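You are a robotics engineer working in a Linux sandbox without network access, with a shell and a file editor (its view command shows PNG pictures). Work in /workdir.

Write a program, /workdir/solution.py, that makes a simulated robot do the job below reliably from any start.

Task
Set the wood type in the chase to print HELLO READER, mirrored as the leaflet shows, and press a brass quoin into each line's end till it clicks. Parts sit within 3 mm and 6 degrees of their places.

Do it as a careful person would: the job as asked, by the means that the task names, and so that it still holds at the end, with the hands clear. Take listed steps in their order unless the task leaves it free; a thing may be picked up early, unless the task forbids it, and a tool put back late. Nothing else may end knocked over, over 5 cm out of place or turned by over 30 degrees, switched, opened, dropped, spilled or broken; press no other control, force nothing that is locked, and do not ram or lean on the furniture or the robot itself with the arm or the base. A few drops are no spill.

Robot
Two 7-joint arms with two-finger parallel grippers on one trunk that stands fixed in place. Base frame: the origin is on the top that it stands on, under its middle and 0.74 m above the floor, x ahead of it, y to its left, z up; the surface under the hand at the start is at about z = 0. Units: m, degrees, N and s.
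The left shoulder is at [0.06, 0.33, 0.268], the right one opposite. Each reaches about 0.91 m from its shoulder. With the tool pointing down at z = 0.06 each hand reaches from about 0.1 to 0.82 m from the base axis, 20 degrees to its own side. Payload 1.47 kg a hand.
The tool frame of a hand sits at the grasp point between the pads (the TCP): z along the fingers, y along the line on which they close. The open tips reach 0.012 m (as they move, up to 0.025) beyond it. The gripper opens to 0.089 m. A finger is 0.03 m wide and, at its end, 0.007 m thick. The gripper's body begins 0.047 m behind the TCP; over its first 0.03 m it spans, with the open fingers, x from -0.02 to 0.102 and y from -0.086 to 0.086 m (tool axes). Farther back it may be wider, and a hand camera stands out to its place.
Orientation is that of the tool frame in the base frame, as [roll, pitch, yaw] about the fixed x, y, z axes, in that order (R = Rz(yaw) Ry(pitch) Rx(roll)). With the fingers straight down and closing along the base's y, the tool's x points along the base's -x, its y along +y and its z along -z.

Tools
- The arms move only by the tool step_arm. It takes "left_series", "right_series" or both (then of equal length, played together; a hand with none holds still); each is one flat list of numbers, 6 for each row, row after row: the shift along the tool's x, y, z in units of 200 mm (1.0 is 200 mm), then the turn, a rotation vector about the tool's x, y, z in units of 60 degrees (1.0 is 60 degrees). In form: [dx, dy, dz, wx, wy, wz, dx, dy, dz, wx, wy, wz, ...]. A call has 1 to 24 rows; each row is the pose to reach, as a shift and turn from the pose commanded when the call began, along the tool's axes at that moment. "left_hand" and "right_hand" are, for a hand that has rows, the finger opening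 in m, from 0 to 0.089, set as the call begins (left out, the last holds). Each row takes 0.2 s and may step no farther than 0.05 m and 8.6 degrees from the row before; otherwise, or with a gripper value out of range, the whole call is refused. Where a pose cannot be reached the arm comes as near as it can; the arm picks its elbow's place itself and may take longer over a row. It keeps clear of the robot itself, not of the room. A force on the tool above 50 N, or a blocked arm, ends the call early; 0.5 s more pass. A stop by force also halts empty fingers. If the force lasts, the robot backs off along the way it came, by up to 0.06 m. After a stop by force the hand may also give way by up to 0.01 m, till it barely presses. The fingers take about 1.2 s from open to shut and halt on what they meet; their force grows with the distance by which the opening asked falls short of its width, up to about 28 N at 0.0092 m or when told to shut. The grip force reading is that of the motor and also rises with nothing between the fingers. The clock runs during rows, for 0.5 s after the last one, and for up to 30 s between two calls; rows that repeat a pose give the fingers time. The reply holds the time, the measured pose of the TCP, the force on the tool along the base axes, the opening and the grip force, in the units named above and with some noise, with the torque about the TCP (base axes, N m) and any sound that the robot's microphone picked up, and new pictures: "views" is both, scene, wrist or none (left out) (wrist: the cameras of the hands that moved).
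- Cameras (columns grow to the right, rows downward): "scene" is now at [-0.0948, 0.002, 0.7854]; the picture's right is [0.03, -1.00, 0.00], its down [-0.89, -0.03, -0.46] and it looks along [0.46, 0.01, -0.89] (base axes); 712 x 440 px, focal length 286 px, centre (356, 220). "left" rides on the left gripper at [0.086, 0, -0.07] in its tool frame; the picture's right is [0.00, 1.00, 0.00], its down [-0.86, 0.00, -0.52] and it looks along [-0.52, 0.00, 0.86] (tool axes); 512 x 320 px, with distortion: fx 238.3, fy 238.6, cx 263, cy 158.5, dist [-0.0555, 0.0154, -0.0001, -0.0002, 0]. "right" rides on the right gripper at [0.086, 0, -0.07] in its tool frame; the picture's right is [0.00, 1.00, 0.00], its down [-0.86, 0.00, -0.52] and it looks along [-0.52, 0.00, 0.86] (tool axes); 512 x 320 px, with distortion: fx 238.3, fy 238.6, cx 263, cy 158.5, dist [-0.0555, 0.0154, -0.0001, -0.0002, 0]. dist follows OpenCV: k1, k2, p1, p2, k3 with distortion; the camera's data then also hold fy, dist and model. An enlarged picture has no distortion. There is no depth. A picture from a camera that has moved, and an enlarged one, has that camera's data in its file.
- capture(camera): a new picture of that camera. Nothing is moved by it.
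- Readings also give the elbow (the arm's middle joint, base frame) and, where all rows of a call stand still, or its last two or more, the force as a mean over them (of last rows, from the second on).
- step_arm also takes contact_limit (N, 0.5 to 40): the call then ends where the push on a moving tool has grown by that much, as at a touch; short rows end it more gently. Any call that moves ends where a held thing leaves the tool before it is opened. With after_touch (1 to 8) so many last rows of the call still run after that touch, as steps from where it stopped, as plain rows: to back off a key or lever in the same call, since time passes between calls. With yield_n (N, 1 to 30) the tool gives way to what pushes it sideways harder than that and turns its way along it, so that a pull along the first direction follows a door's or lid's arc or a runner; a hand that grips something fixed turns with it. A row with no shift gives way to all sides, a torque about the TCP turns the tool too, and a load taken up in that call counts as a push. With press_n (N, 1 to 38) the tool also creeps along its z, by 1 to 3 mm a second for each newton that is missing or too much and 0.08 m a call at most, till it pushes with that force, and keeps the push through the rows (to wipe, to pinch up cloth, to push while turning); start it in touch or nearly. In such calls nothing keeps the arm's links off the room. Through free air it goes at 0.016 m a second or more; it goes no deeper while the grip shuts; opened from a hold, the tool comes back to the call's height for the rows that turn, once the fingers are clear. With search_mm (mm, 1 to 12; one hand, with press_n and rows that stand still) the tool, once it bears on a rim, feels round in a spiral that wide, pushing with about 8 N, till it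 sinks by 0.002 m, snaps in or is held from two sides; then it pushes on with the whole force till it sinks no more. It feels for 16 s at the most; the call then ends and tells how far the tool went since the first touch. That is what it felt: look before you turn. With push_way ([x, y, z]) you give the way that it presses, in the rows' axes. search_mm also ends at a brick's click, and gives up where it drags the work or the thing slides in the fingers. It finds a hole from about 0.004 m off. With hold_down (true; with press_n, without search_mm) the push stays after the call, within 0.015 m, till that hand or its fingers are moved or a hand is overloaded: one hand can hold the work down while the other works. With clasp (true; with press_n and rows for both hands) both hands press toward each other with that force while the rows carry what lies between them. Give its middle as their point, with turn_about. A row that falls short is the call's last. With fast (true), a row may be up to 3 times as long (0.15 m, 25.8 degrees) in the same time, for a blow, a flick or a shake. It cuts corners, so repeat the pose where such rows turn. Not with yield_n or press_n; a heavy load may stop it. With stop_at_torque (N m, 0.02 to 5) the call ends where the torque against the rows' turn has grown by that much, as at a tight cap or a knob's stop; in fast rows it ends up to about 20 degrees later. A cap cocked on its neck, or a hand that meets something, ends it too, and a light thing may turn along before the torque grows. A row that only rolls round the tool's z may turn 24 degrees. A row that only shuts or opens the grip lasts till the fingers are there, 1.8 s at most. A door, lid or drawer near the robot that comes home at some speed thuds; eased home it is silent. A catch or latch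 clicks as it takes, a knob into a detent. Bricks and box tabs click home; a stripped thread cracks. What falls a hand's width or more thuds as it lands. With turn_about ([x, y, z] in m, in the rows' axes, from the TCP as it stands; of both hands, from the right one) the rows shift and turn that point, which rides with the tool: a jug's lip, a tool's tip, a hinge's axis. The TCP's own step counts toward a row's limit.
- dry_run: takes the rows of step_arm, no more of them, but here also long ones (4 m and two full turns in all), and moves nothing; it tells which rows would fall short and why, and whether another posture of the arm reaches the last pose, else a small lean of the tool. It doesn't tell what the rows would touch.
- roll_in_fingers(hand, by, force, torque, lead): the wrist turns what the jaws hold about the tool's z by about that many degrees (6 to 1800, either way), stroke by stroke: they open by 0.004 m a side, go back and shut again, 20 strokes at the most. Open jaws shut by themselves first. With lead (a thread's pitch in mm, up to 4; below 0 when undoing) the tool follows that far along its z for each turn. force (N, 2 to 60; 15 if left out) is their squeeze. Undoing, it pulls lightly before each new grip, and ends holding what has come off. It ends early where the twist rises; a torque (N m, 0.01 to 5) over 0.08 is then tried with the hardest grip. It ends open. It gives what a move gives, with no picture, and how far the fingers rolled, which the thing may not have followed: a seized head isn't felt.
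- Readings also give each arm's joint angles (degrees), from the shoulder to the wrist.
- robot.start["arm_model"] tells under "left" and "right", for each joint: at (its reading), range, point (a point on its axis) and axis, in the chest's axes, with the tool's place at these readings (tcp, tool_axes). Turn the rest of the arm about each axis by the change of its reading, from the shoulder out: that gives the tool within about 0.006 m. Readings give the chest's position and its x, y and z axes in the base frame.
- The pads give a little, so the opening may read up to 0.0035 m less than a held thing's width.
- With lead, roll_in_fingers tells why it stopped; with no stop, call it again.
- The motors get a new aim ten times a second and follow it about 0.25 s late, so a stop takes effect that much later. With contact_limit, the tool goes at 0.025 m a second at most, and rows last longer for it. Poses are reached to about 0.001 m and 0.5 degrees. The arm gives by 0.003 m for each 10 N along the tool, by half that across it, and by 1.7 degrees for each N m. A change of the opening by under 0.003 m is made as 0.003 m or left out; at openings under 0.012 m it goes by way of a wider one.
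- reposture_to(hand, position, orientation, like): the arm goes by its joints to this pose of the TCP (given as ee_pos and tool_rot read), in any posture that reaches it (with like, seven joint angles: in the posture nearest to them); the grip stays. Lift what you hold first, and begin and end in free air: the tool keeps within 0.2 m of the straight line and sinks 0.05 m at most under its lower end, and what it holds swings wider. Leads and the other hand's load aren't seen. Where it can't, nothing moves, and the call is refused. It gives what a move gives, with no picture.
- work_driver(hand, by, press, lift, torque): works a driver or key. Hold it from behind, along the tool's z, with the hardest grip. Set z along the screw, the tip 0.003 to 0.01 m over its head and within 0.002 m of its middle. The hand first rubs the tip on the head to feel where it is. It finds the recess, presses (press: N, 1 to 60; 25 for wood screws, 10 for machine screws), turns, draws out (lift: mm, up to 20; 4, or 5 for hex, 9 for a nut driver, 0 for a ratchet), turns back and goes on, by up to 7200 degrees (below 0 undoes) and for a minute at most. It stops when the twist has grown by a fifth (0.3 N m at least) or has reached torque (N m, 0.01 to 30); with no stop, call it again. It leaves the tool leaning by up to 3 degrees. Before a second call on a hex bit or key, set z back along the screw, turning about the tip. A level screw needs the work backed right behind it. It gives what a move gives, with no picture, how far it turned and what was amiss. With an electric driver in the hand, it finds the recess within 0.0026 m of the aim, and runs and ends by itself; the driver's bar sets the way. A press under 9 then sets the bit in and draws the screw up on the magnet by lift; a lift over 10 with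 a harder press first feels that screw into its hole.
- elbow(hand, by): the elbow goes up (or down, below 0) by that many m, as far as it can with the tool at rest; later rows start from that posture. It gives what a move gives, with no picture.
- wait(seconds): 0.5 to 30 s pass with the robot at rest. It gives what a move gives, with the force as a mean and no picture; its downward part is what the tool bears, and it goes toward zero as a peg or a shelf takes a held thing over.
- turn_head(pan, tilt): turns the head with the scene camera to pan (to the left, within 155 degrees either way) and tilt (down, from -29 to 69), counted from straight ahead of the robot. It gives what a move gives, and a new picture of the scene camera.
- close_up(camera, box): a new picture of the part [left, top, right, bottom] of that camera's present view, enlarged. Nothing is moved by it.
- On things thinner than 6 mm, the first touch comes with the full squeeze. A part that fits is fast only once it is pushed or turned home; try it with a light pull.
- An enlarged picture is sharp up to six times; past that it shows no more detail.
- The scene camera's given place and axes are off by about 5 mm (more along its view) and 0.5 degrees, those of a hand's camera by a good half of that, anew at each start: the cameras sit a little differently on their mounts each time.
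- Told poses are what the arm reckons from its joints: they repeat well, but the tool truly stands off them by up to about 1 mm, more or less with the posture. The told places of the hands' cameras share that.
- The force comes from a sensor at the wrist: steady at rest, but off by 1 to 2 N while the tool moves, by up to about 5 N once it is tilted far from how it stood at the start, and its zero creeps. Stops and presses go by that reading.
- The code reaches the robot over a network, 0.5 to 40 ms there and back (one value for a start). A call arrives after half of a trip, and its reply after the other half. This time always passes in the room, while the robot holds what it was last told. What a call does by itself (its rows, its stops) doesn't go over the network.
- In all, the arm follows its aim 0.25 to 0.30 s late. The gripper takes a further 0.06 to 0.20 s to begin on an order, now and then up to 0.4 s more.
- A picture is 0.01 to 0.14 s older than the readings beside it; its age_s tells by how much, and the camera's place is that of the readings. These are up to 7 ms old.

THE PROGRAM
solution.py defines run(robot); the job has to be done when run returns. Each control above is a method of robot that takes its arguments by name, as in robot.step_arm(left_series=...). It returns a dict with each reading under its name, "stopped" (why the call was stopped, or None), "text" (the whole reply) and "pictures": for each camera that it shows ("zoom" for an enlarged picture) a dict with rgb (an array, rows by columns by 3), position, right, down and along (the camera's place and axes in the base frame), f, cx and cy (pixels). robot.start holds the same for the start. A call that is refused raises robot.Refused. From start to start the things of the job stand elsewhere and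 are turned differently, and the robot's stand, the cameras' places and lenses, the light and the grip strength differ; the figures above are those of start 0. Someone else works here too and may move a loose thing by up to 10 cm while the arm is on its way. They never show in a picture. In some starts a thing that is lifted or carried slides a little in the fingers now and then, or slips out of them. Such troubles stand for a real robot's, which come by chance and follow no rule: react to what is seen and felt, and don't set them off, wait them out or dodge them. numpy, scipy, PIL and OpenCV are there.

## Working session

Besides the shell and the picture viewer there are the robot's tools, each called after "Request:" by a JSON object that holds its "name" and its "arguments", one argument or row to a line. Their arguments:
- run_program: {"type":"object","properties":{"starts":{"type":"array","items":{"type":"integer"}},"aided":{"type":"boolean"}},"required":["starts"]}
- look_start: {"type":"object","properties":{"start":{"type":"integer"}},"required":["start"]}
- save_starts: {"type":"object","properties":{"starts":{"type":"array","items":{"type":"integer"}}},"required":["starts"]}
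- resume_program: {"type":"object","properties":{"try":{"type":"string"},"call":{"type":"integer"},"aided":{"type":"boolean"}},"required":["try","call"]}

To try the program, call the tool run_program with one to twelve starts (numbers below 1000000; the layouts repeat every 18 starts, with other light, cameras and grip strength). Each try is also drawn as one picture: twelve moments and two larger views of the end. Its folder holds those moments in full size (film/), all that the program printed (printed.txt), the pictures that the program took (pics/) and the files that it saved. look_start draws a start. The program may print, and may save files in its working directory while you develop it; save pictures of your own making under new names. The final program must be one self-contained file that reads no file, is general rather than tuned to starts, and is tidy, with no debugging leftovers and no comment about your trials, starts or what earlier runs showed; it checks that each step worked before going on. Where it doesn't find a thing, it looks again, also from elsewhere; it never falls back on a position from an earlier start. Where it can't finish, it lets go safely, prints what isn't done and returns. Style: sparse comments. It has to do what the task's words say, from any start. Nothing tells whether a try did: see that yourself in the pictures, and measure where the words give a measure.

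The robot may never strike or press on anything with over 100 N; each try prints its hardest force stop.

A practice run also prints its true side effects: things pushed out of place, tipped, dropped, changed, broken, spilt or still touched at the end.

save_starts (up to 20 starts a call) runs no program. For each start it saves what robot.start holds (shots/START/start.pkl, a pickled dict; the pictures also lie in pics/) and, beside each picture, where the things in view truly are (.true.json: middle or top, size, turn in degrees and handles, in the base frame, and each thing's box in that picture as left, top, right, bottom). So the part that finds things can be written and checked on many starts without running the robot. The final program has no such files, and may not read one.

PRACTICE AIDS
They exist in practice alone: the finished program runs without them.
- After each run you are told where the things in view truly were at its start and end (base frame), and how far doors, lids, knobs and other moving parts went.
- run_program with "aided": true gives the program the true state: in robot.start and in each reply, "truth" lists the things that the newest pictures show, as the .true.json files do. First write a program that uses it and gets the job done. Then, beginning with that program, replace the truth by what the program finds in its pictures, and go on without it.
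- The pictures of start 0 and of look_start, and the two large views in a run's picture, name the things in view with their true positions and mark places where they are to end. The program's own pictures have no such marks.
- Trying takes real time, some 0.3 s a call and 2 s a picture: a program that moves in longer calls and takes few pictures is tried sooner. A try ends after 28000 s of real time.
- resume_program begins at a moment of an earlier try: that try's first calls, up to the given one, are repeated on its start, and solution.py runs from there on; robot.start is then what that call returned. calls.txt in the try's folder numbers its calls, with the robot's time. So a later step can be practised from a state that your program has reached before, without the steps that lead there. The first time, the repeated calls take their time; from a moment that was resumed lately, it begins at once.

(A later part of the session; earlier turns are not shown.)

```bash
cd /workdir && cat src/a_geom.py src/b_vision.py
```

```text
"""Sets HELLO READER in the chase, mirrored, and locks each line with a brass quoin."""
import contextlib
import functools
import itertools
from collections import Counter

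import cv2
import numpy as np
from scipy.ndimage import map_coordinates
from scipy.spatial.transform import Rotation

MM = 0.001
HANDS = ("left", "right")
CAMERAS = ("scene", *HANDS)
UP = np.array([0.0, 0.0, 1.0])


class Trouble(Exception):
    """A step did not work; the part in work is looked for and tried anew."""


# ---------------------------------------------------------------- poses

def pose(rot=None, at=(0, 0, 0)):
    T = np.eye(4)
    if rot is not None:
        T[:3, :3] = rot
    T[:3, 3] = at
    return T


def turn(vector):
    return cv2.Rodrigues(np.asarray(vector, float))[0]


def rotvec(rot):
    return Rotation.from_matrix(rot).as_rotvec()


def about(axis, degrees):
    return turn(np.eye(3)["xyz".index(axis)] * np.radians(degrees))


def inv(T):
    return pose(T[:3, :3].T, -T[:3, :3].T @ T[:3, 3])


def apply(T, points):
    return np.asarray(points, float) @ T[:3, :3].T + T[:3, 3]


def shifted(T, by):
    return pose(T[:3, :3], T[:3, 3] + by)


def nudged(T, twist):
    """T shifted by twist[:3] and turned in place by twist[3:], both in base axes."""
    return pose(turn(twist[3:]) @ T[:3, :3], T[:3, 3] + twist[:3])


def gap(A, B):
    """Distance (m) and angle (degrees) between two poses."""
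    cosine = (np.sum(A[:3, :3] * B[:3, :3]) - 1) / 2
    return np.linalg.norm(A[:3, 3] - B[:3, 3]), np.degrees(np.arccos(np.clip(cosine, -1, 1)))


def unit(v):
    return v / np.maximum(np.linalg.norm(v, axis=-1, keepdims=True), 1e-12)


def apart(a, b):
    return np.linalg.norm(np.asarray(a)[..., :2] - np.asarray(b)[..., :2], axis=-1)


def levelled(rot):
    """These axes, tipped till the steepest of them is vertical."""
    steepest = rot[:, np.abs(rot[2]).argmax()]
    return Rotation.align_vectors([UP * np.sign(steepest[2])], [steepest])[0].as_matrix() @ rot


def heading(v):
    return np.degrees(np.arctan2(v[1], v[0]))


def wrap(degrees):
    return (degrees + 180) % 360 - 180


def pointing_down(yaw, lean=0.0):
    """Tool axes with x toward yaw; a positive lean raises the camera's side."""
    return about("z", yaw) @ np.diag([1.0, -1.0, -1.0]) @ about("y", lean)


def yaw_of(T):
    return heading(T[:3, 1]) + 90


def glide(A, B, step=0.04, spin=None):
    """Poses from A (left out) to B; spin is the turn about the vertical, which may go the long way."""
    if spin is None:
        spin = wrap(yaw_of(B) - yaw_of(A))
    rest = rotvec(A[:3, :3].T @ about("z", -spin) @ B[:3, :3])
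    angle = np.linalg.norm(np.degrees(A[:3, :3] @ rest) + UP * spin)
    n = max(1, int(np.ceil(max(gap(A, B)[0] / step, angle / 7.0, abs(spin) / 7.0))))
    return [pose(about("z", spin * t) @ A[:3, :3] @ turn(rest * t), A[:3, 3] + (B[:3, 3] - A[:3, 3]) * t)
            for t in np.arange(1, n + 1) / n]


def box_points(lo, hi, spacing):
    lo, hi = np.asarray(lo, float), np.asarray(hi, float)
    ticks = [np.linspace(a, b, int(np.ceil((b - a) / spacing)) + 1) for a, b in zip(lo, hi)]
    grid = np.stack(np.meshgrid(*ticks, indexing="ij"), -1).reshape(-1, 3)
    return grid[(np.isclose(grid, lo) | np.isclose(grid, hi)).any(1)]


def corners(lo, hi):
    return np.array(list(itertools.product(*zip(lo, hi))), float)

import pickle, time  #D
LOG, CLOCK = [], [time.time(), None]  #D
def keep(**item):  #D
    item["view"] = dict(item["view"], rgb=cv2.imencode(".png", item["view"]["rgb"])[1]) if "view" in item else None  #D
    LOG.append(item)  #D
def log(*words):  #D
    show = lambda w: "%.3f" % w if isinstance(w, float) else ("(%.1f %.1f %.1f y%.1f)" % (*w[:3, 3] * 1000, heading(w[:3, 0])) if getattr(w, "shape", 0) == (4, 4) else np.round(w, 1) if isinstance(w, np.ndarray) else w)  #D
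    with open("trace.txt", "a") as f: print("[%d p%d t%.0f]" % (time.time() - CLOCK[0], len(LOG), CLOCK[1].state["time_s"] if CLOCK[1] else 0), *map(show, words), file=f)  #D

# ---------------------------------------------------------------- the things

LINES = ("HELLO", "READER")
QUOIN = "quoin"
LENGTH = 30 * MM
RELIEF = 1.5 * MM
WIDTH = {kind: width * MM for kind, width in dict(
    H=26.1, E=21.1, L=19.5, O=24.45, R=23.6, A=27.2, D=25.3, F=20.3, B=22.8, P=22.2, quoin=16).items()}

# The mirrored letters as seen from above, in 0.1 mm; "|" begins a counter.
GLYPHS = {
    "H": """-110 119 -5 119 -5 70 -19 68 -19 27 19 27 19 68 5 70 5 119 110 119 110 70 97 68 97 -68 110 -70
            110 -119 5 -119 5 -70 19 -68 19 -19 -19 -19 -19 -68 -5 -70 -5 -119 -110 -119 -110 -70 -97 -68
            -97 68 -110 70""",
    "E": """-85 119 85 119 85 70 73 68 73 -68 85 -70 85 -119 -85 -119 -85 -19 -28 -19 -28 -68 3 -68 3 -15
            -19 -15 -19 21 3 21 3 68 -28 68 -28 27 -85 27""",
    "L": """-28 119 77 119 77 70 65 68 65 -68 77 -70 77 -119 -77 -119 -77 -42 -28 -42 -28 -68 -6 -68 -6 68
            -28 70""",
    "O": """0 119 58 104 90 68 102 12 102 -12 90 -68 58 -104 0 -119 -58 -104 -90 -68 -102 -12 -102 12 -90 68
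            -58 104 | 0 68 13 63 20 45 20 -45 13 -63 0 -68 -13 -63 -20 -45 -20 45 -13 63""",
    "R": """97 119 97 70 84 68 84 -68 97 -70 97 -119 -3 -119 -3 -70 13 -68 13 -20 -8 -21 -16 -34 -16 -119
            -97 -119 -97 -70 -86 -68 -83 -30 -75 -18 -62 -7 -75 7 -84 26 -86 64 -78 91 -62 108 -30 119
            | 13 69 13 20 -8 20 -15 29 -15 58 -7 68""",
    "A": """-54 119 54 119 103 -69 116 -70 116 -119 15 -119 15 -70 30 -68 26 -45 -9 -45 -15 -68 0 -70 0 -119
            -116 -119 -116 -70 -103 -69 | 7 49 19 -11 -5 -11""",
    "D": """106 119 106 70 93 68 93 -68 106 -70 106 -119 -20 -119 -62 -104 -79 -88 -95 -60 -104 -20 -104 20
            -95 62 -80 88 -62 104 -20 119 | 16 68 16 -68 -4 -68 -15 -62 -20 -48 -20 48 -15 62 -4 68""",
    "F": """-81 119 81 119 81 70 68 68 68 -68 81 -70 81 -119 -44 -119 -44 -70 -8 -68 -8 -17 -48 -17 -48 18
            -8 18 -8 68 -33 68 -33 40 -81 40""",
    "B": """93 119 93 70 80 68 80 -68 93 -70 93 -119 -30 -119 -62 -108 -83 -91 -92 -68 -92 -40 -85 -21 -72 -9
            -48 1 -67 13 -83 33 -88 55 -84 86 -65 109 -35 119 | 10 68 10 20 -8 21 -17 35 -17 53 -8 67
            | 10 -17 10 -68 -8 -67 -20 -50 -20 -32 -7 -17""",
    "P": """90 119 90 70 77 68 77 -68 90 -70 90 -119 -19 -119 -19 -70 5 -68 5 -22 -38 -21 -72 -6 -82 6 -89 27
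            -89 66 -81 91 -65 109 -30 119 | 5 68 5 18 -7 21 -15 36 -14 56 -6 67""",
}

# The chase's frame lies on the table: x to the right along the lines, y away from its label.
RIM, BED = 18 * MM, 8 * MM
CHASE = np.array([[-94.3, -66], [94.5, 62]]) * MM
SLOTS = np.array([[[-64.2, 10.5], [64.2, 41.5]], [[-79.85, -41.5], [79.85, -10.5]]]) * MM
PLATES = np.array([[[-61.7, 13], [-49.7, 39]], [[-77.35, -39], [-65.35, -13]]]) * MM
LABEL = np.array([[-52, -59], [52, -48]]) * MM

# The leaflet's frame lies at the middle of its foot. Its page leans back and bears three dark drawings.
PAGE = pose(about("x", 58.5), [0, 0, 2 * MM])
SHEET = np.array([[-213, 0], [213, 0], [213, 303], [-213, 303]]) * MM
DRAWINGS = np.array([[[-189, 231], [-113, 221], [-120, 175], [-195, 186]],
                     [[-78, 113], [34, 100], [23, 29], [-89, 43]],
                     [[71, 102], [183, 102], [183, 28], [71, 28]]]) * MM
LEAFLET_DEPTH = 193 * MM


def rectangle(span, z):
    (x0, y0), (x1, y1) = span
    return np.array([[x0, y0, z], [x1, y0, z], [x1, y1, z], [x0, y1, z]])


def sides(ring):
    return list(zip(ring, np.roll(ring, -1, 0)))


class Outline:
    """Points along a thing's edges, each with its edge's direction and the normals of its two faces."""

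    def __init__(self, edges, spacing):
        rows = []
        for a, b, *normals in edges:
            count = max(1, round(np.linalg.norm(b - a) / spacing))
            rows += [[a + (b - a) * (i + 0.5) / count, unit(b - a), *(normals or (UP, UP))] for i in range(count)]
        rows = np.array(rows)
        self.points, self.tangents, self.normals = rows[:, 0], rows[:, 1], rows[:, 2:]

    def facing(self, eye):
        return (np.einsum("nki,ni->nk", self.normals, unit(eye - self.points)) > 0.08).any(1)


class Shape:
    """A letter block or a quoin: a prism along y, with its origin in the middle and z toward its face."""

    def __init__(self, kind):
        x = WIDTH[kind] / 2 / MM
        right = [(6, -10), (x, -4), (x, 9.7)] if kind == QUOIN else [(x, -11.5), (x, 10)]
        profile = np.array(right + [(-x, z) for x, z in right[::-1]]) * MM
        near, far = (np.insert(profile, 1, y, axis=1) for y in (-LENGTH / 2, LENGTH / 2))
        along = np.array([0.0, 1.0, 0.0])
        faces = [unit(np.cross(b - a, along)) * -1 for a, b in sides(near)]
        edges = [(near[i], far[i], faces[i - 1], faces[i]) for i in range(len(near))]
        for ring, normal in ((near, -along), (far, along)):
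            edges += [(a, b, face, normal) for (a, b), face in zip(sides(ring), faces)]
        self.corners = np.vstack([near, far])
        self.outline = Outline(edges, 1.5 * MM)
        self.half = np.array([x * MM, LENGTH / 2, -profile[0, 1]])

    def resting(self, rot, xy, level=0.0):
        return pose(rot, [*xy[:2], level - (self.corners @ rot[2]).min()])


SHAPES = {kind: Shape(kind) for kind in WIDTH}
HALF_TURN = pose(about("z", 180))
FACE = pose(at=[0, 0, 11.5 * MM - RELIEF / 2])
CHASE_OUTLINE = Outline(sum((sides(rectangle(span, RIM)) for span in (CHASE, *SLOTS)), [])
                        + sum((sides(rectangle(span, BED + 0.5 * MM)) for span in PLATES), []), 4 * MM)
LEAFLET_OUTLINE = Outline(sum((sides(apply(PAGE, np.insert(ring, 2, 0, axis=1))) for ring in (SHEET, *DRAWINGS)), []),
                          20 * MM)
LEAFLET = np.vstack([apply(PAGE, np.insert(SHEET, 2, 0, axis=1)), rectangle([SHEET[0], [SHEET[1, 0], LEAFLET_DEPTH]], 0)])


class Part:
    """A letter block or a quoin; grain is that of the picture in which it was seen."""

    def __init__(self, kind, T, score=0.0, grain=np.inf):
        self.kind, self.T, self.score, self.grain = kind, T, score, grain
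        self.shape = SHAPES[kind]

    @property
    def at(self):
        return self.T[:3, 3]

    @property
    def upright(self):
        return self.T[2, 2] > 0.97

    @property
    def corners(self):
        return apply(self.T, self.shape.corners)

    @property
    def symmetric(self):
        return self.kind in ("O", QUOIN)


# ---------------------------------------------------------------- pictures

def blurred(image, sigma):
    return cv2.GaussianBlur(image, (0, 0), sigma) if sigma > 0.3 else image


def disc(radius):
    return cv2.getStructuringElement(cv2.MORPH_ELLIPSE, (2 * max(1, round(radius)) + 1,) * 2)


def sample(image, pixels):
    return map_coordinates(image, pixels.T[::-1], output=float, order=1, mode="nearest")


def camera_pose(picture):
    axes = np.array([picture[name] for name in ("right", "down", "along")]).T
    return pose(Rotation.from_matrix(axes).as_matrix(), picture["position"])


class View:
    """A picture; mount is how the camera truly sits against its told place, tint its colour cast."""

    def __init__(self, picture, mount, tint=None):
        self.told = camera_pose(picture)
        self.camera = self.told @ mount
        self.f, self.centre = picture["f"], np.array([picture["cx"], picture["cy"]]) - 0.5
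        self.rgb = picture["rgb"].astype(np.float32)
        self.size = np.array(self.rgb.shape[1::-1])
        red, _, blue = cv2.split(blurred(self.rgb, 0.8))
        warmth = (red - blue) / (red + blue + 24)
        self.tint = float(np.median(warmth)) if tint is None else tint
        self.warmth = warmth - self.tint
        self.wood = self.rgb[..., 0] * (1 - self.tint) - 0.5 * self.rgb[..., 2] * (1 + self.tint)

    @property
    def eye(self):
        return self.camera[:3, 3]

    def project(self, points, camera=None):
        local = apply(inv(self.camera if camera is None else camera), points)
        return local[..., :2] / np.maximum(local[..., 2:], 0.01) * self.f + self.centre

    def cast(self, pixels, z):
        """Where the pixels' rays meet the height z."""
        flat = (np.asarray(pixels, float) - self.centre) / self.f
        rays = np.insert(flat, 2, 1, axis=-1) @ self.camera[:3, :3].T
        return self.eye + rays * (z - self.eye[2]) / np.minimum(rays[..., 2:], -0.2)

    def inside(self, pixels, border=0):
        return ((pixels >= border) & (pixels <= self.size - 1 - border)).all(-1)

    def grain(self, point):
        """Metres to a pixel at that point."""
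        return max(apply(inv(self.camera), point)[2], 0.05) / self.f

    def plan(self, image, frame, half, pitch):
        """The image seen square to the frame's xy plane; pixel (0, 0) lies at -half."""
        lens = np.array([[self.f, 0, self.centre[0]], [0, self.f, self.centre[1]], [0, 0, 1]])
        plane = (inv(self.camera) @ frame)[:3, [0, 1, 3]] @ [[pitch, 0, -half], [0, pitch, -half], [0, 0, 1]]
        return cv2.warpPerspective(blurred(image, 0.5 * pitch / self.grain(frame[:3, 3])), lens @ plane,
                                   (round(2 * half / pitch) + 1,) * 2, flags=cv2.WARP_INVERSE_MAP | cv2.INTER_LINEAR)

    def cover(self, solids, grow=0.0):
        """A mask of the pixels on any of these convex point sets."""
        mask = np.zeros(self.rgb.shape[:2], np.uint8)
        for points in solids:
            if (apply(inv(self.camera), points)[:, 2] > 0.02).any():
                hull = cv2.convexHull(np.clip(self.project(points), -9999, 9999).round().astype(np.int32))
                cv2.fillConvexPoly(mask, hull, 1)
                cv2.polylines(mask, [hull], True, 1, 1 + min(round(2 * grow / self.grain(points.mean(0))), 80))
        return mask > 0


def moved(T, spread, x):
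    """T moved in its own axes; x counts in units of spread, whose zeros stay fixed."""
    twist = np.array(spread, float)
    twist[twist > 0] *= x
    return T @ pose(turn(twist[3:]), twist[:3])


def newton_step(misses, x, weight=1.0):
    """A least-squares step that also holds x near zero."""
    miss = misses(x)
    J = np.array([(misses(x + d) - miss) / 0.005 for d in np.eye(len(x)) * 0.005])
    return np.linalg.solve(J * weight @ J.T + np.eye(len(x)), J * weight @ miss + x)


def freedom(shift, degrees):
    return np.r_[np.multiply(shift, MM), np.radians(degrees)]


ON_TABLE = freedom((10, 10, 0), (0, 0, 5))
MOUNT = freedom((3, 3, 4), (0.4, 0.4, 0.4))


def flat_freedom(T, lift=0):
    """Lets a thing slide and turn on its support, whichever of its faces is down."""
    vertical = np.abs(T[2, :3]) > 0.7
    return freedom(np.where(vertical, lift, 10), vertical * 20)


# ---------------------------------------------------------------- finding edges

def edge_steps(view, outline, T, reach, hidden):
    """The strongest colour step within reach (m) of each visible point of the outline."""
    points = apply(T, outline.points)
    pixels = view.project(points)
    reach = max(reach / view.grain(T[:3, 3]), 2.0)
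    seen = outline.facing(apply(inv(T), view.eye)) & view.inside(pixels, 3)
    if hidden is not None:
        seen &= sample(hidden.view(np.uint8), pixels) == 0
    index = np.flatnonzero(seen)
    if len(index) < 6:
        return index[:0], np.zeros((0, 2)), np.zeros((0, 2)), np.zeros(0)
    pixels = pixels[index]
    tangents = unit(view.project(points[index] + outline.tangents[index] @ T[:3, :3].T * MM) - pixels)
    normals = tangents[:, ::-1] * [-1, 1]
    offsets = np.linspace(-reach - 1, reach + 1, int(4 * reach) + 5)
    image = blurred(np.sqrt(view.rgb + 8), max(0.7, reach / 12))
    profile = 0
    for aside in (-2, -1, 0, 1, 2):
        grid = (pixels + aside * tangents)[:, None] + offsets[:, None] * normals[:, None]
        profile = profile + cv2.remap(image, grid.astype(np.float32), None, cv2.INTER_LINEAR,
                                      borderMode=cv2.BORDER_REPLICATE) / 5
    slope = np.linalg.norm(np.gradient(profile, offsets, axis=1), axis=2)
    peaks = (slope[:, 1:-1] >= slope[:, :-2]) & (slope[:, 1:-1] > slope[:, 2:])
    best = 1 + (slope[:, 1:-1] * peaks * np.exp(-(offsets[1:-1] / reach) ** 2)).argmax(1)
    before, top, after = (slope[np.arange(len(best)), best + k] for k in (-1, 0, 1))
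    shift = np.clip(0.5 * (before - after) / np.minimum(before - 2 * top + after, -1e-6), -1, 1)
    found = pixels + (offsets[best] + shift * (offsets[1] - offsets[0]))[:, None] * normals
    return index, found, normals, np.clip((top * peaks.any(1) - 0.05) / 0.1, 0, 1)


def fit_outline(view, outline, T, spread, reaches, hidden=None):
    """Fits a pose to the edges, searching so many mm round them; also gives the share of edges found."""
    x = np.zeros(np.count_nonzero(spread))

    def misses(x):
        return ((view.project(apply(moved(T, spread, x), outline.points[index])) - found) * normals).sum(1)

    for reach in reaches:
        index, found, normals, trust = edge_steps(view, outline, moved(T, spread, x), reach * MM, hidden)
        if trust.sum() < 6:
            return T, 0.0
        slack = max(0.3 * reach * MM / view.grain(T[:3, 3]), 0.6)
        for _ in range(5):
            x = x - newton_step(misses, x, trust / (slack ** 2 + misses(x) ** 2))
    return moved(T, spread, x), float(np.mean(trust * np.exp(-(misses(x) / (1.5 * slack)) ** 2)))


def fit_chase(view, guess, hidden):
    """The chase's pose in a close view, searched for up to some 15 mm round the guess."""
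    fits = []
    for x, y in itertools.product((0, -9, 9), repeat=2):
        T, _ = fit_outline(view, CHASE_OUTLINE, shifted(guess, [x * MM, y * MM, 0]), freedom((10, 10, 10), (0, 0, 3)),
                           (8, 6, 4, 2.5), hidden)
        fits.append(fit_outline(view, CHASE_OUTLINE, T, freedom((10, 10, 10), (2, 2, 3)), (2.5, 1.5, 1, 0.7), hidden))
    return max(fits, key=lambda fit: fit[1])


def solve_mount(sightings, chase, mount_spread, chase_spread):
    """The camera's mount and the chase's pose that best agree with where the views show the chase."""
    marks = CHASE_OUTLINE.points[::8]

    def misses(x):
        mount, T = moved(np.eye(4), mount_spread, x[:6]), moved(chase, chase_spread, x[6:])
        rows = []
        for view, seen in sightings:
            pixels = view.project(apply(seen, marks))
            miss = (view.project(apply(T, marks), view.told @ mount) - pixels)[view.inside(pixels)]
            rows.append(miss.ravel() * view.grain(seen[:3, 3]) / MM)
        return np.concatenate(rows)

    x = np.zeros(6 + np.count_nonzero(chase_spread))
    for _ in range(4):
        x = x - newton_step(misses, x)
    return moved(np.eye(4), mount_spread, x[:6]), moved(chase, chase_spread, x[6:]), np.sqrt(np.mean(misses(x) ** 2))


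def chase_guesses(view):
    """The likeliest poses of the chase, best first."""
    pitch, half = 3 * MM, 0.6
    frame = pose(at=[0.35, 0, RIM])

    def contrast(light, warmth):
        layers = np.dstack([light, 4 * warmth]).astype(np.float32)
        return np.clip(layers - blurred(layers, 4), -0.4, 0.4)

    drawing = np.zeros((81, 81, 2), np.float32)
    for span, value in ((CHASE, (-0.35, -0.08)), *((slot, (-0.45, -0.08)) for slot in SLOTS),
                        *((plate, (0.2, 0.3)) for plate in PLATES), (LABEL, (0.25, 0))):
        cv2.fillConvexPoly(drawing, ((rectangle(span, 0)[:, :2] / pitch + 40) * 16).astype(np.int32), value, shift=4)
    drawing = contrast(*cv2.split(blurred(drawing, 0.8)))
    light = np.log(view.rgb.mean(2) + 10)
    seen = view.plan(np.ones_like(light), frame, half, pitch) > 0.99
    plan = contrast(view.plan(light, frame, half, pitch), view.plan(view.warmth, frame, half, pitch))
    plan = np.where(cv2.erode(seen.view(np.uint8), disc(8))[..., None], plan, np.float32(0.1))
    angles = range(0, 360, 5)
    scores = np.array([cv2.matchTemplate(plan, cv2.warpAffine(drawing, cv2.getRotationMatrix2D((40, 40), -angle, 1), (81, 81)),
                                         cv2.TM_CCORR_NORMED) for angle in angles])
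    for _ in range(4):
        i, row, column = np.unravel_index(scores.argmax(), scores.shape)
        yield pose(about("z", angles[i]), [*(frame[:2, 3] + (np.array([column, row]) + 40) * pitch - half), 0])
        scores[:, max(row - 8, 0):row + 9, max(column - 8, 0):column + 9] = 0


def find_leaflet(views, chase):
    """Searches behind the chase for the pale page; gives its pose and the share of its edges that show."""
    grid = np.stack(np.meshgrid(np.arange(-0.3, 0.3, 0.006), np.arange(0.08, 0.36, 0.005), [0.0]), -1).reshape(-1, 3)
    paper = np.cross(PAGE[:3, 2], LEAFLET_OUTLINE.tangents) * 6 * MM
    lights = [blurred(np.log(view.rgb.mean(2) + 10), 0.8) for view in views]
    fits = []
    for angle in np.arange(-16, 16.1, 2):
        turned, score = pose(about("z", angle)), 0
        for view, light in zip(views, lights):
            pale, dark = (cv2.remap(light, view.project(apply(chase, apply(turned, points) + grid[:, None])).astype(np.float32),
                                    None, cv2.INTER_LINEAR, borderValue=np.nan)
                          for points in (LEAFLET_OUTLINE.points + paper, LEAFLET_OUTLINE.points - paper))
            score = score + np.nansum(np.tanh((pale - dark) / 0.3), axis=1)
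        fits.append((chase @ shifted(turned, grid[score.argmax()]), score.max() / len(paper)))
    return max(fits, key=lambda fit: fit[1])


def find_clutter(view, known):
    """Footprints (centre, size, angle) and heights of the boxes and trays on the table."""
    pitch, half = 3 * MM, 0.75
    frame = pose(at=[0.35, 0, 0.01])
    warmth = view.plan(view.warmth * ~view.cover(known, 8 * MM), frame, half, pitch)
    closed = cv2.morphologyEx((warmth > 0.22).view(np.uint8), cv2.MORPH_CLOSE, disc(3))
    bulky = cv2.morphologyEx(closed, cv2.MORPH_OPEN, disc(7))
    thin = cv2.morphologyEx(warmth, cv2.MORPH_TOPHAT, disc(6)) > 0.1
    boxes = []
    for mask, height in ((bulky, 0.19), (thin.view(np.uint8), 0.028)):
        for contour in cv2.findContours(mask, cv2.RETR_EXTERNAL, cv2.CHAIN_APPROX_SIMPLE)[0]:
            centre, size, angle = cv2.minAreaRect(contour)
            if 0.06 < max(size) * pitch < 0.35 and min(size) * pitch > 0.04:
                at = frame[:2, 3] + np.array(centre) * pitch - half
                boxes.append((pose(about("z", angle), [*at, 0]), np.array([*np.array(size) * pitch / 2, height])))
    return boxes


# ---------------------------------------------------------------- finding parts

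@functools.cache
def face_picture(letter, blur):
    """Wood (1) and ink (0) at 0.2 mm to a pixel, with the block's middle at pixel 120; blur is in mm."""
    picture = np.ones((241, 241), np.float32)
    for value, ring in zip((0, 1, 1), GLYPHS[letter].split("|")):
        cv2.fillPoly(picture, [np.array(ring.split(), np.int32).reshape(-1, 2) + 240], value, shift=1)
    return blurred(picture, blur / 0.2)


def on_face(letter, xy):
    return (np.abs(xy) <= SHAPES[letter].half[:2] - 0.7 * MM).all(-1)


def normalised(values):
    return unit(values - values.mean())


@functools.cache
def stencils():
    """Every letter at every 15 degrees, on a patch of 21 by 21 pixels of 2 mm."""
    grid = (np.indices((21, 21))[::-1].reshape(2, -1).T - 10) * 2 * MM
    names = list(itertools.product(GLYPHS, range(0, 360, 15)))
    masks, patterns = np.zeros((2, len(grid), len(names)), np.float32)
    for i, (letter, angle) in enumerate(names):
        xy = grid @ about("z", angle)[:2, :2]
        mask = on_face(letter, xy)
        masks[mask, i] = 1
        patterns[mask, i] = normalised(sample(face_picture(letter, 1.3), xy[mask] / (0.2 * MM) + 120))
    return names, masks, patterns


def fit_face(view, letter, T, spread, blur):
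    """Fits a block's pose to the look of its face, blurred by so many mm; the score is their correlation."""
    grain = view.grain(T[:3, 3])
    ticks = np.arange(-15, 15.01, 1.5 * blur) * MM
    xy = np.stack(np.meshgrid(ticks, ticks), -1).reshape(-1, 2)
    sight = unit(apply(inv(T @ FACE), view.eye))
    smear = sight[:2] / max(sight[2], 0.4) * RELIEF / 2
    xy = xy[on_face(letter, xy)]
    points = apply(FACE, np.insert(xy, 2, 0, axis=1))
    picture = face_picture(letter, round(float(np.hypot(blur, 0.7 * grain / MM)), 1))
    wanted = normalised(np.minimum(*(sample(picture, (xy + side * smear) / (0.2 * MM) + 120) for side in (-1, 1))))
    low = np.clip(view.project(T[:3, 3]) - 0.035 / grain, 0, view.size - 2).astype(int)
    high = low + int(0.07 / grain) + 2
    image = blurred(view.wood[low[1]:high[1], low[0]:high[0]], blur * MM / grain)

    def misses(x):
        return 30 * (normalised(sample(image, view.project(apply(moved(T, spread, x), points)) - low)) - wanted)

    x = np.zeros(np.count_nonzero(spread))
    for _ in range(8):
        step = newton_step(misses, x)
        x = x - step
        if np.abs(step).max() < 0.01:
            break
    return Part(letter, moved(T, spread, x), 1 - np.sum(misses(x) ** 2) / 1800, grain)


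def read_letters(view, frame, half, hidden, letters=GLYPHS, spread=freedom((5, 5, 0), (0, 0, 15))):
    """The blocks whose faces lie in or near the frame's xy plane."""
    pitch = 2 * MM
    names, masks, patterns = stencils()
    plan, warmth, shown = (view.plan(image, frame, half + 10 * pitch, pitch)
                           for image in (view.wood, view.warmth, (~hidden).astype(np.float32)))
    mean, square = cv2.blur(plan, (13, 13)), cv2.blur(plan ** 2, (13, 13))
    likely = (cv2.blur(warmth, (13, 13)) > 0.03) & (square > 1.04 * mean ** 2) & (cv2.erode(shown, disc(6)) > 0.9)
    cells = np.argwhere(likely[10:-10, 10:-10])
    windows = np.lib.stride_tricks.sliding_window_view(plan, (21, 21))
    scores = np.zeros((len(cells), len(names)), np.float32)
    for first in range(0, len(cells), 4000):
        patches = windows[tuple(cells[first:first + 4000].T)].reshape(-1, 441)
        variance = patches ** 2 @ masks - (patches @ masks) ** 2 / masks.sum(0)
        scores[first:first + 4000] = patches @ patterns / np.sqrt(np.maximum(variance, 1))
    scores *= [letter in letters for letter, _ in names]
    best, parts = scores.max(1, initial=0), []
    for _ in range(60):
        if best.max(initial=0) < 0.72:
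            break
        distance = np.linalg.norm(cells - cells[best.argmax()], axis=1) * pitch
        near = np.flatnonzero(distance < 4 * MM)
        ranking, tried, fits = scores[near].max(0), [], []
        for i in np.argsort(-ranking)[:8]:
            letter, angle = names[i]
            if ranking[i] > ranking.max() - 0.12 and not any(letter == a and abs(wrap(angle - b)) < 40 for a, b in tried):
                tried.append(names[i])
                xy = cells[near[scores[near, i].argmax()]][::-1] * pitch - half
                fits.append(fit_face(view, letter, frame @ pose(about("z", angle), [*xy, 0]) @ inv(FACE), spread, 1.0))
        fits = [fit_face(view, fit.kind, fit.T, spread, 0.45) for fit in fits if fit.score > 0.86]
        part = max(fits, key=lambda fit: fit.score, default=None)
        found = part is not None and part.score > 0.87
        if found:
            parts.append(part)
        best[distance < (17 * MM if found else 7 * MM)] = 0
    return parts


def fit_solid(view, kind, hull, rests, level=0.0):
    """Fits a shape, lying in one of the given ways, to a patch's hull and then to the edges."""
    shape = SHAPES[kind]
    directions = np.array([about("z", angle)[:2, 0] for angle in range(0, 360, 15)])
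    extent = (hull @ directions.T).max(0)
    middle = 2 * extent @ directions / len(directions)
    guesses = []
    for rest in rests:
        tries = []
        for angle in range(0, 180, 6):
            T = shape.resting(about("z", angle) @ rest, [0, 0], level)
            T[:3, 3] = view.cast(middle, T[2, 3])
            miss = extent - (view.project(apply(T, shape.corners)) @ directions.T).max(0)
            tries.append((np.std(miss - directions @ (2 * miss @ directions / len(directions))), T))
        miss, T = min(tries, key=lambda pair: pair[0])
        guesses += [(miss, T), (miss, nudged(T, np.r_[0, 0, 0, UP * np.pi]))]
    fits = [Part(kind, *fit_outline(view, shape.outline, T, flat_freedom(T), (3, 2, 1.2, 0.8)), view.grain(T[:3, 3]))
            for _, T in guesses]
    return max(fits, key=lambda fit: fit.score)


def read_quoins(view, hidden):
    """Brass patches of a quoin's size, each with the pose that fits it best."""
    grain = view.grain(view.cast(view.size / 2, 0.01))
    darkest = view.rgb.min(2)
    glint = (darkest > 190) & (cv2.morphologyEx(darkest, cv2.MORPH_TOPHAT, np.ones((int(0.025 / grain),) * 2)) > 50)
    brass = (((view.warmth > 0.2) | glint) & ~hidden).view(np.uint8)
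    brass = cv2.morphologyEx(cv2.morphologyEx(brass, cv2.MORPH_CLOSE, disc(0.7 * MM / grain)), cv2.MORPH_OPEN, disc(1))
    count, labels, stats, centres = cv2.connectedComponentsWithStats(brass)
    parts = []
    for i in range(1, count):
        if not 150 < stats[i, cv2.CC_STAT_AREA] * (view.grain(view.cast(centres[i], 0.01)) / MM) ** 2 < 1600:
            continue
        patch = labels == i
        red, green, blue = view.rgb[patch].mean(0)
        if np.percentile(view.warmth[patch], 80) < 0.33 or green - blue < 0.4 * (red - blue):
            continue
        hull = cv2.convexHull(np.argwhere(patch)[:, ::-1].astype(np.int32))[:, 0]
        if view.inside(hull, 2).all():
            parts.append(fit_solid(view, QUOIN, hull, [about("y", 90), np.eye(3), about("x", 90), about("y", 180)]))
    return [part for part in parts if part.score > 0.4]
```

```bash
cd /workdir && cat src/c_arm.py src/d_plan.py
```

```text
# ---------------------------------------------------------------- arms

class Kinematics:
    """One arm's joints; follow() foretells the postures that it takes along a path."""

    def __init__(self, start, hand):
        model = start["arm_model"][hand]
        chest = pose(np.array(start["chest axes"]).T, start["chest position"])
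        self.zero = np.radians(model["at"])
        usual = np.array([180, 90, 70, 180, 100, 180, 180])
        self.limits = np.radians([np.maximum(np.array(model["range"])[:, 0] + 4, -usual),
                                  np.minimum(np.array(model["range"])[:, 1] - 4, usual)])
        self.points = apply(chest, model["point"])
        self.axes = unit(np.array(model["axis"]) @ chest[:3, :3].T)
        tool = Rotation.from_matrix(np.array(model["tool_axes"]).T).as_matrix()
        self.tool = chest @ pose(tool, model["tcp"])
        self.shoulder = self.points[0]
        self.column = rod([*self.shoulder[:2], -0.1], self.shoulder, 0.068)

    def may_reach(self, T):
        return 0.12 < np.linalg.norm(apply(T, UP * -0.25) - self.shoulder) < 0.77

    def may_spin(self, q, A, B, spin):
        """Rules out turns that lie far beyond the last joint's range."""
        swing = wrap(heading(apply(B, UP * -0.25) - self.shoulder) - heading(apply(A, UP * -0.25) - self.shoulder))
        return abs(np.degrees(q[6]) - (spin - swing) * np.sign(self.axes[6] @ self.tool[:3, 2])) < 225

    def forward(self, q):
        rot, at = np.eye(3), np.zeros(3)
        points, axes = np.empty((7, 3)), np.empty((7, 3))
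        for i in range(7):
            points[i], axes[i] = rot @ self.points[i] + at, rot @ self.axes[i]
            rot = rot @ turn(self.axes[i] * (q[i] - self.zero[i]))
            at = points[i] - rot @ self.points[i]
        return pose(rot, at) @ self.tool, points, axes

    def boxes(self, q):
        """The arm in this posture, as obstacles to the other."""
        T, points, _ = self.forward(q)
        links = [*points[[1, 2, 3, 4, 6]], apply(T, UP * -0.03)]
        return [rod(a, b, 0.06) for a, b in zip(links, links[1:])] + [box(T, (0, -0.01, -0.11), (0.1, 0.01, -0.07), 0.015)]

    def follow(self, q, path):
        """Returns the last posture and the joints' places at each pose, or None if out of reach."""
        places = []
        slack = np.radians([1, 8, 25, 1, 25, 1, 1])
        low, high = np.minimum(self.limits[0], q - slack), np.maximum(self.limits[1], q + slack)
        T, points, axes = self.forward(q)
        for goal in path:
            before = q
            for _ in range(6):
                error = np.r_[goal[:3, 3] - T[:3, 3], cv2.Rodrigues(goal[:3, :3] @ T[:3, :3].T)[0].ravel()]
                if np.abs(error[:3]).max() < 0.001 and np.abs(error[3:]).max() < 0.005:
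                    break
                J = np.vstack([np.cross(axes, T[:3, 3] - points).T, axes.T])
                q = q + J.T @ np.linalg.solve(J @ J.T + 1e-5 * np.eye(6), error)
                T, points, axes = self.forward(q)
            else:
                return None
            if (q < low).any() or (q > high).any() or np.abs(q - before).max() > np.radians(30):
                return None
            places.append(points)
        return q, np.array(places)


class Body:
    """The robot's controls, in terms of base-frame poses."""

    def __init__(self, robot):
        self.robot = robot
        self.state = robot.start
        self.arms = {hand: Kinematics(robot.start, hand) for hand in HANDS}
        self.clicked = False

    def tool(self, hand):
        rot = Rotation.from_euler("xyz", self.state[hand + "_tool_rot"], degrees=True).as_matrix()
        return pose(rot, self.state[hand + "_ee_pos"])

    def joints(self, hand):
        return np.radians(self.state[hand + "_joint angles"])

    def opening(self, hand):
        return self.state[hand + "_opening"]

    def force(self, hand):
        return np.array(self.state[hand + "_contact_force"])

    def rows(self, hand, path):
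        back, rows, last = inv(self.tool(hand)), [], np.zeros(3)
        for T in path:
            step = back @ T
            short = np.degrees(rotvec(step[:3, :3]))
            last = min(short, short - 360 * unit(short), key=lambda way: np.linalg.norm(way - last))
            rows.append([*map(float, step[:3, 3] / 0.2), *map(float, last / 60)])
        return rows

    def step(self, hand, rows, opening=None, **options):
        options[hand + "_series"] = [value for row in rows for value in row]
        if opening is not None:
            options[hand + "_hand"] = float(opening)
        try:
            self.state = self.robot.step_arm(**options)
        except self.robot.Refused as refusal:
            raise Trouble(str(refusal)) from None
        self.clicked |= any(sound in str(self.state.get("heard")) for sound in ("click", "snap"))
        if "heard" in self.state: log("  heard", self.state["heard"])  #D
        return self.state["stopped"]

    def follow(self, hand, path, opening=None, **options):
        """Plays the path; returns why it was stopped, or None."""
        path = list(path)
        while path:
            here = self.tool(hand)
            distance, angle = gap(here, path[0])
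            if distance > 0.048 or angle > 8:
                path[:1] = glide(here, path[0])
            count = len(list(itertools.takewhile(lambda T: gap(here, T)[1] < 165, path[:24])))
            stopped = self.step(hand, self.rows(hand, path[:count]), opening, **options)
            if stopped:
                return stopped
            distance, angle = gap(self.tool(hand), path[count - 1])
            if "press_n" not in options and (distance > 0.006 or angle > 4):
                return "fell short"
            path, opening = path[count:], None
        return None

    def go(self, hand, *goals, step=0.04, **options):
        stops = [self.tool(hand), *goals]
        return self.follow(hand, sum((glide(A, B, step) for A, B in zip(stops, goals)), []), **options)

    def fingers(self, hand):
        """Convex point sets that enclose the fingers."""
        y = self.opening(hand) / 2 / MM
        pieces = (((-15, y, -14), (15, y + 7, 24.5)), ((-8, y, -25), (8, y + 14, 17)), ((-9, y, -60), (9, y + 30, -20)))
        return [apply(self.tool(hand), corners(*piece) * [1, side, 1] * MM) for piece in pieces for side in (-1, 1)]

    def grip(self, hand, opening):
        if abs(self.opening(hand) - opening) > 2 * MM:
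            self.step(hand, [[0.0] * 6], opening)

    def holds(self, hand, width):
        return self.state[hand + "_gripper_force"] > 8 and -3.8 * MM < self.opening(hand) - width < 1.5 * MM

    def reaches(self, hand, path):
        """Asks the robot itself whether it can pass these poses."""
        keep = [self.tool(hand)]
        for T, following in zip(path, path[1:] + [None]):
            if following is not None:
                done, ahead = T[:3, 3] - keep[-1][:3, 3], following[:3, 3] - T[:3, 3]
                bends = np.linalg.norm(unit(done) - unit(ahead)) > 0.2 and np.linalg.norm(done) > 0.002
                if not bends and gap(keep[-1], T)[1] < 45:
                    continue
            keep.append(T)
        try:
            reply = self.robot.dry_run(**{hand + "_series": sum(self.rows(hand, keep[1:25]), [])})
        except self.robot.Refused:
            return True
        if "fall short" in reply["text"]: log("DRY", reply["text"])  #D
        return "fall short" not in reply["text"]

    def raise_elbow(self, hand):
        shoulder, elbow, wrist = self.arms[hand].forward(self.joints(hand))[1][[1, 3, 4]]
        if abs(unit(np.cross(wrist - shoulder, UP)) @ (elbow - shoulder)) > 0.07:
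            with contextlib.suppress(self.robot.Refused):
                self.state = self.robot.elbow(hand=hand, by=0.4)


class Eyes:
    """The cameras, with what has been learnt of their mounts and colour casts."""

    def __init__(self, body):
        self.body = body
        self.lenses = dict(body.state["pictures"])
        self.mounts = {camera: np.eye(4) for camera in CAMERAS}
        self.tints = dict.fromkeys(CAMERAS)
        self.in_tool = {hand: inv(body.tool(hand)) @ camera_pose(self.lenses[hand]) for hand in HANDS}

    def size(self, camera):
        return np.array(self.lenses[camera]["rgb"].shape[1::-1])

    def place(self, camera):
        return self.body.tool(camera) @ self.in_tool[camera] if camera in HANDS else camera_pose(self.lenses[camera])

    def pixels(self, camera, points):
        """Where the points lie in the camera's own, distorted picture, and how far off they are."""
        lens, local = self.lenses[camera], apply(inv(self.place(camera)), points)
        flat = local[:, :2] / np.maximum(local[:, 2:], 0.01)
        square = np.minimum((flat ** 2).sum(1, keepdims=True), 2)
        k1, k2 = lens.get("dist", (0, 0))[:2]
        return flat * (1 + k1 * square + k2 * square ** 2) * lens["f"] + [lens["cx"], lens["cy"]], local[:, 2]

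    def zoom(self, camera, middle, factor):
        span = self.size(camera) / np.clip(factor, 1, 6)
        corner = np.clip(middle - span / 2, 0, self.size(camera) - span)
        reply = self.body.robot.close_up(camera=camera, box=[int(round(v)) for v in (*corner, *(corner + span))])
        view = View(reply["pictures"]["zoom"], self.mounts[camera], self.tints[camera])
        keep(view=reply["pictures"]["zoom"], camera=camera, mount=self.mounts[camera], tint=self.tints[camera], tool=self.body.tool(camera) if camera in HANDS else None, truth=reply.get("truth"))  #D
        return view

    def wide(self, camera):
        self.tints[camera] = None
        view = self.zoom(camera, self.size(camera) / 2, 1)
        self.tints[camera] = view.tint
        return view

    def look(self, camera, points):
        pixels, _ = self.pixels(camera, points)
        return self.zoom(camera, (pixels.min(0) + pixels.max(0)) / 2, np.min(self.size(camera) / np.ptp(pixels, axis=0)))

    def tiles(self, camera, points):
        """Overlapping enlargements that show these points at about a millimetre to the pixel."""
        pixels, depths = self.pixels(camera, points)
        size = self.size(camera)
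        seen = ((pixels > 0) & (pixels < size)).all(1)
        if not seen.any():
            return
        pixels, grain = pixels[seen], np.percentile(depths[seen], 70) / self.lenses[camera]["f"]
        factor = np.clip(grain / (1.15 * MM), 1, 6)
        inner = size / factor - 0.05 / grain
        counts = np.ceil((np.ptp(pixels, axis=0) + 1) / inner)
        cell = (np.ptp(pixels, axis=0) + 1) / counts
        for index in np.unique((pixels - pixels.min(0)) // cell, axis=0):
            yield self.zoom(camera, pixels.min(0) + (index + 0.5) * cell, np.min(size / (cell + 0.05 / grain)))

    def viewpoint(self, hand, point, yaw, lean, distance):
        """The tool's pose that brings the point to the middle of its camera's picture."""
        rot = pointing_down(yaw, lean)
        return pose(rot, point - rot @ apply(self.in_tool[hand], UP * distance))

    def turn_head(self, pan, tilt):
        self.body.state = self.body.robot.turn_head(pan=pan, tilt=tilt)
        self.lenses["scene"] = self.body.state["pictures"]["scene"]

# ---------------------------------------------------------------- keeping clear

TIP = 24.5 * MM
OPEN = 0.089
HOVER = pose(at=[0, 0, -0.05])
PARKED = {hand: pose(pointing_down(0, 12), [0.27, y, 0.6]) for hand, y in zip(HANDS, (0.24, -0.24))}
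PAD = np.stack(np.meshgrid(np.arange(-14, 15, 2), [0], np.arange(-12.5, 24, 2)), -1).reshape(-1, 3) * MM


def other(hand):
    return HANDS[1 - HANDS.index(hand)]


def balls(points, radius):
    return np.insert(np.array(points, float), 3, radius, axis=1)


@functools.cache
def hand_balls(opening):
    """Balls that fill a hand, in its tool frame; those behind the fingers include a margin."""
    y = opening / 2 / MM
    finger = np.vstack([balls([(x, y + 3.5, z) for x in (-12, -6, 0, 6, 12) for z in (21.5, 15, 7, -1, -11)], 4.5),
                        balls([(0, y + 7.5, z) for z in (11, 2, -8, -18)], 9),
                        balls([(0, y + 14, -30), (0, y / 2 + 36, -42), (0, y / 2 + 51, -52)], 16)])
    return np.vstack([finger, finger * [1, -1, 1, 1],
                      balls(box_points((-14, -43, -105), (24, 43, -55), 25), 18),
                      balls([(-43, 0, -92), (-43, 0, -108), (70, 0, -100), (48, 0, -118)], 24),
                      balls([(92, 0, -80)], 31),
                      balls([(0, 0, z) for z in range(-135, -300, -30)], 51)]) * MM


def laden(part, hold, width):
    load = apply(inv(hold), box_points(-part.shape.half + 4 * MM, part.shape.half - 4 * MM, 12 * MM))
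    return np.vstack([hand_balls(width), balls(load, 5 * MM)])


def box(T, low, high, radius=0.0):
    """An obstacle: its pose, half its size and the radius by which it is rounded out."""
    return T @ pose(at=np.add(low, high) / 2), np.subtract(high, low) / 2, radius


def rod(a, b, radius):
    way = np.subtract(b, a)
    return box(pose(Rotation.align_vectors([way], [UP])[0].as_matrix(), a), (0, 0, 0), UP * np.linalg.norm(way), radius)


def part_box(part):
    return part.T, part.shape.half + [0, 0, 0.5 * MM], 0.0


TABLE = box(np.eye(4), (-2, -2, -1), (2, 2, -2.5 * MM))
MAST = [box(np.eye(4), (-0.1, -0.025, 0.085), (0.075, 0.025, 0.1), 3 * MM), rod((0, 0, -0.1), (0, 0, 0.01), 0.06),
        rod((0, 0, 0), (0, 0, 0.1), 0.04), rod((0, 0, 0.1), (-0.095, 0, 0.785), 0.025)]
ELBOW_ROOM = np.array([[0, 0, 0.055, 0.055], [0, 0, 0.14, 0.115]])


def clearance(boxes, centres, radii):
    """For each set of balls (the first axis of centres), its least gap to the obstacles, up to 12 mm."""
    gaps = np.ones(centres.shape[:2])
    bottoms, span = centres[..., 2] - radii, np.array([centres.min((0, 1)), centres.max((0, 1))])
    for T, half, radius in boxes:
        extent = np.abs(T[:3, :3]) @ half + radius + 12 * MM
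        if (np.abs(T[:3, 3] - span.mean(0)) > extent + np.ptp(span, axis=0) / 2 + np.max(radii)).any():
            continue
        near = bottoms < T[2, 3] + extent[2]
        beyond = np.abs(apply(inv(T), centres[near])) - half
        distance = np.linalg.norm(np.maximum(beyond, 0), axis=1) + np.minimum(beyond.max(1, initial=-9), 0) - radius
        gaps[near] = np.minimum(gaps[near], distance)
    return np.minimum((gaps - radii).min(1), 12 * MM)


def room_for(boxes, poses, hand):
    poses = np.array(poses)
    return clearance(boxes, hand[:, :3] @ poses[:, :3, :3].transpose(0, 2, 1) + poses[:, None, :3, 3], hand[:, 3])


def room_for_arm(boxes, joints):
    shares = np.linspace(0, 1, 5)[:, None]
    links = [joints[:, a, None] * (1 - shares) + joints[:, b, None] * shares for a, b in ((2, 3), (3, 4), (4, 6))]
    return clearance(boxes, np.concatenate(links, axis=1), 0.06)


def raised(T, hand, height):
    return shifted(T, UP * max(0, height - (apply(T, hand[:, :3])[:, 2] - hand[:, 3]).min()))


def backed_off(T):
    return shifted(T @ pose(at=UP * -0.03), UP * 0.025)


def detour(A, B, spin, hub, shares):
    """From A to B by way of the hub, where the tool turns from one share of its whole turn to the other."""
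    if hub is None:
        return glide(A, B, spin=spin)
    rest = rotvec(A[:3, :3].T @ about("z", -spin) @ B[:3, :3])
    stops = [pose(about("z", spin * t) @ A[:3, :3] @ turn(rest * t), [*hub, (A[2, 3] + B[2, 3]) / 2]) for t in shares]
    return sum((glide(P, Q, spin=spin * share) for P, Q, share
                in zip([A, *stops], [*stops, B], np.diff([0, *shares, 1]))), [])


def routes(arm, q, A, B, hand, boxes, then=()):
    """Clear paths from A to B after which the arm can also pass the poses in then; each with its last posture."""
    ends = room_for(boxes, [A, B], hand)
    if ends[1] < 0 or not arm.may_reach(B):
        return
    short = wrap(yaw_of(B) - yaw_of(A))
    hubs = [(0.4, arm.shoulder[1] * 0.9), (0.33, 0)]
    ways = [(None, None), *itertools.product(hubs, [(0.5, 0.5), (0, 1), (0, 0), (1, 1)])]
    for (hub, shares), spin in itertools.product(ways, (short, short - np.copysign(360, short))):
        if not arm.may_spin(q, A, B, spin):
            continue
        last = None
        for height in (0.045, 0.12, 0.21, 0.31):
            tops = raised(A, hand, height), raised(B, hand, height)
            if last is not None and np.allclose(tops, last):
                continue
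            last = tops
            path = distinct([A] + glide(A, tops[0]) + detour(*tops, spin, hub, shares) + glide(tops[1], B))[1:] or [B]
            leeway = [np.array([gap(T, end)[0] for T in path]) * 0.1 - 0.5 * MM for end in (A, B)]
            if (room_for(boxes, path, hand) < np.minimum(np.minimum(*(ends[:, None] + leeway)), 10 * MM)).any():
                continue
            reached = arm.follow(q, path + list(then))
            if reached is None:
                break
            links = room_for_arm([item for item in boxes if item is not arm.column], reached[1])
            if links.min() >= min(links[0], 0):
                yield path, reached[0]
                break


def distinct(path):
    return path[:1] + [B for A, B in zip(path, path[1:]) if not np.allclose(A, B, atol=1e-4)]


# ---------------------------------------------------------------- ways to hold a part

class Move:
    """How a hand takes a part; hold is the tool's pose in the part's frame.

    The part goes into the chase, turned by facing, or else onto the table with its axes rolled.
    """

    def __init__(self, hand, part, hold, opening, facing=None, rolled=None):
        self.hand, self.part, self.hold, self.opening = hand, part, hold, opening
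        self.facing, self.rolled = facing, rolled
        self.width = round(2 * np.abs(hold[:3, 1]) @ part.shape.half, 4)

    def over(self, T):
        return T @ self.facing @ self.hold

    @property
    def pick(self):
        return self.part.T @ self.hold

    @property
    def load(self):
        return laden(self.part, self.hold, self.width)

    def lifted(self, boxes):
        """Where the hand takes the part first: straight up, or back along the fingers under an overhang."""
        ways = [shifted(self.pick, UP * 0.035), shifted(self.pick @ HOVER, UP * 0.005)]
        return ways[int(np.argmax(room_for(boxes, ways, self.load) + [3 * MM, 0]))]


def setting_holds(part):
    """Upright holds across the part's length, the pads a little behind the side that will meet its neighbour."""
    x, _, z = part.shape.half
    for cost, back in enumerate((3, 1, 7)):
        for yaw in (0, 180):
            yield cost, pose(pointing_down(yaw), [x - (back + 15) * MM, 0, (13 if part.kind == QUOIN else 12) * MM - z + TIP])


def staging_holds(part, boxes):
    """Holds at any lean, by cost, each with its opening and a roll about the closing line that rights the part."""
    found = []
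    for axis, side in itertools.product(np.flatnonzero(np.abs(part.T[2, :3]) < 0.3), (-1, 1)):
        line, width = side * part.T[:3, axis], 2 * part.shape.half[axis]
        yaw, across = heading(line) + 90, np.arange(3) != axis
        for roll, lean in itertools.product((0, 82, -82), (0, 10, -10, 20, -20, 28, -28, 36, 45, 54, 62)):
            rolled = pose(turn(line * np.radians(roll))) @ part.T
            if roll and rolled[2, 2] < part.T[2, 2] + 0.5:
                continue
            rot = pointing_down(yaw, lean)
            low = part.corners[:, 2].min() + 15 * MM * abs(rot[2, 0])
            picks = [pose(rot, [*part.at[:2], low + rise * MM] + about("z", yaw)[:, 0] * aside * MM - rot[:, 2] * TIP)
                     for rise in (1.5, 6, 11) for aside in range(-16, 17, 4)]
            holds = inv(part.T) @ np.array(picks)
            overlap = np.array([4 * (np.abs(apply(hold, PAD)) < part.shape.half)[:, across].all(1).sum() for hold in holds])
            puts = part.shape.resting(rolled[:3, :3], [0, 0]) @ holds
            for cost, spare in enumerate((12 * MM, 6 * MM)):
                hand = hand_balls(round(width + spare, 3))
                fits = (overlap > 90) & (room_for(boxes, picks, hand) > 0.5 * MM) & (room_for([TABLE], puts, hand) > 2.5 * MM)
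                if fits.any():
                    best = np.argmax(np.minimum(overlap, 260) * fits)
                    cost += (abs(lean) + abs(lean + roll)) / 60 - min(overlap[best], 260) / 150 + 4 * (rolled[2, 2] < 0.9) * (not roll)
                    found.append((cost, holds[best], round(width + spare, 3), rolled[:3, :3]))
                    break
    return sorted(found, key=lambda item: item[0])
```

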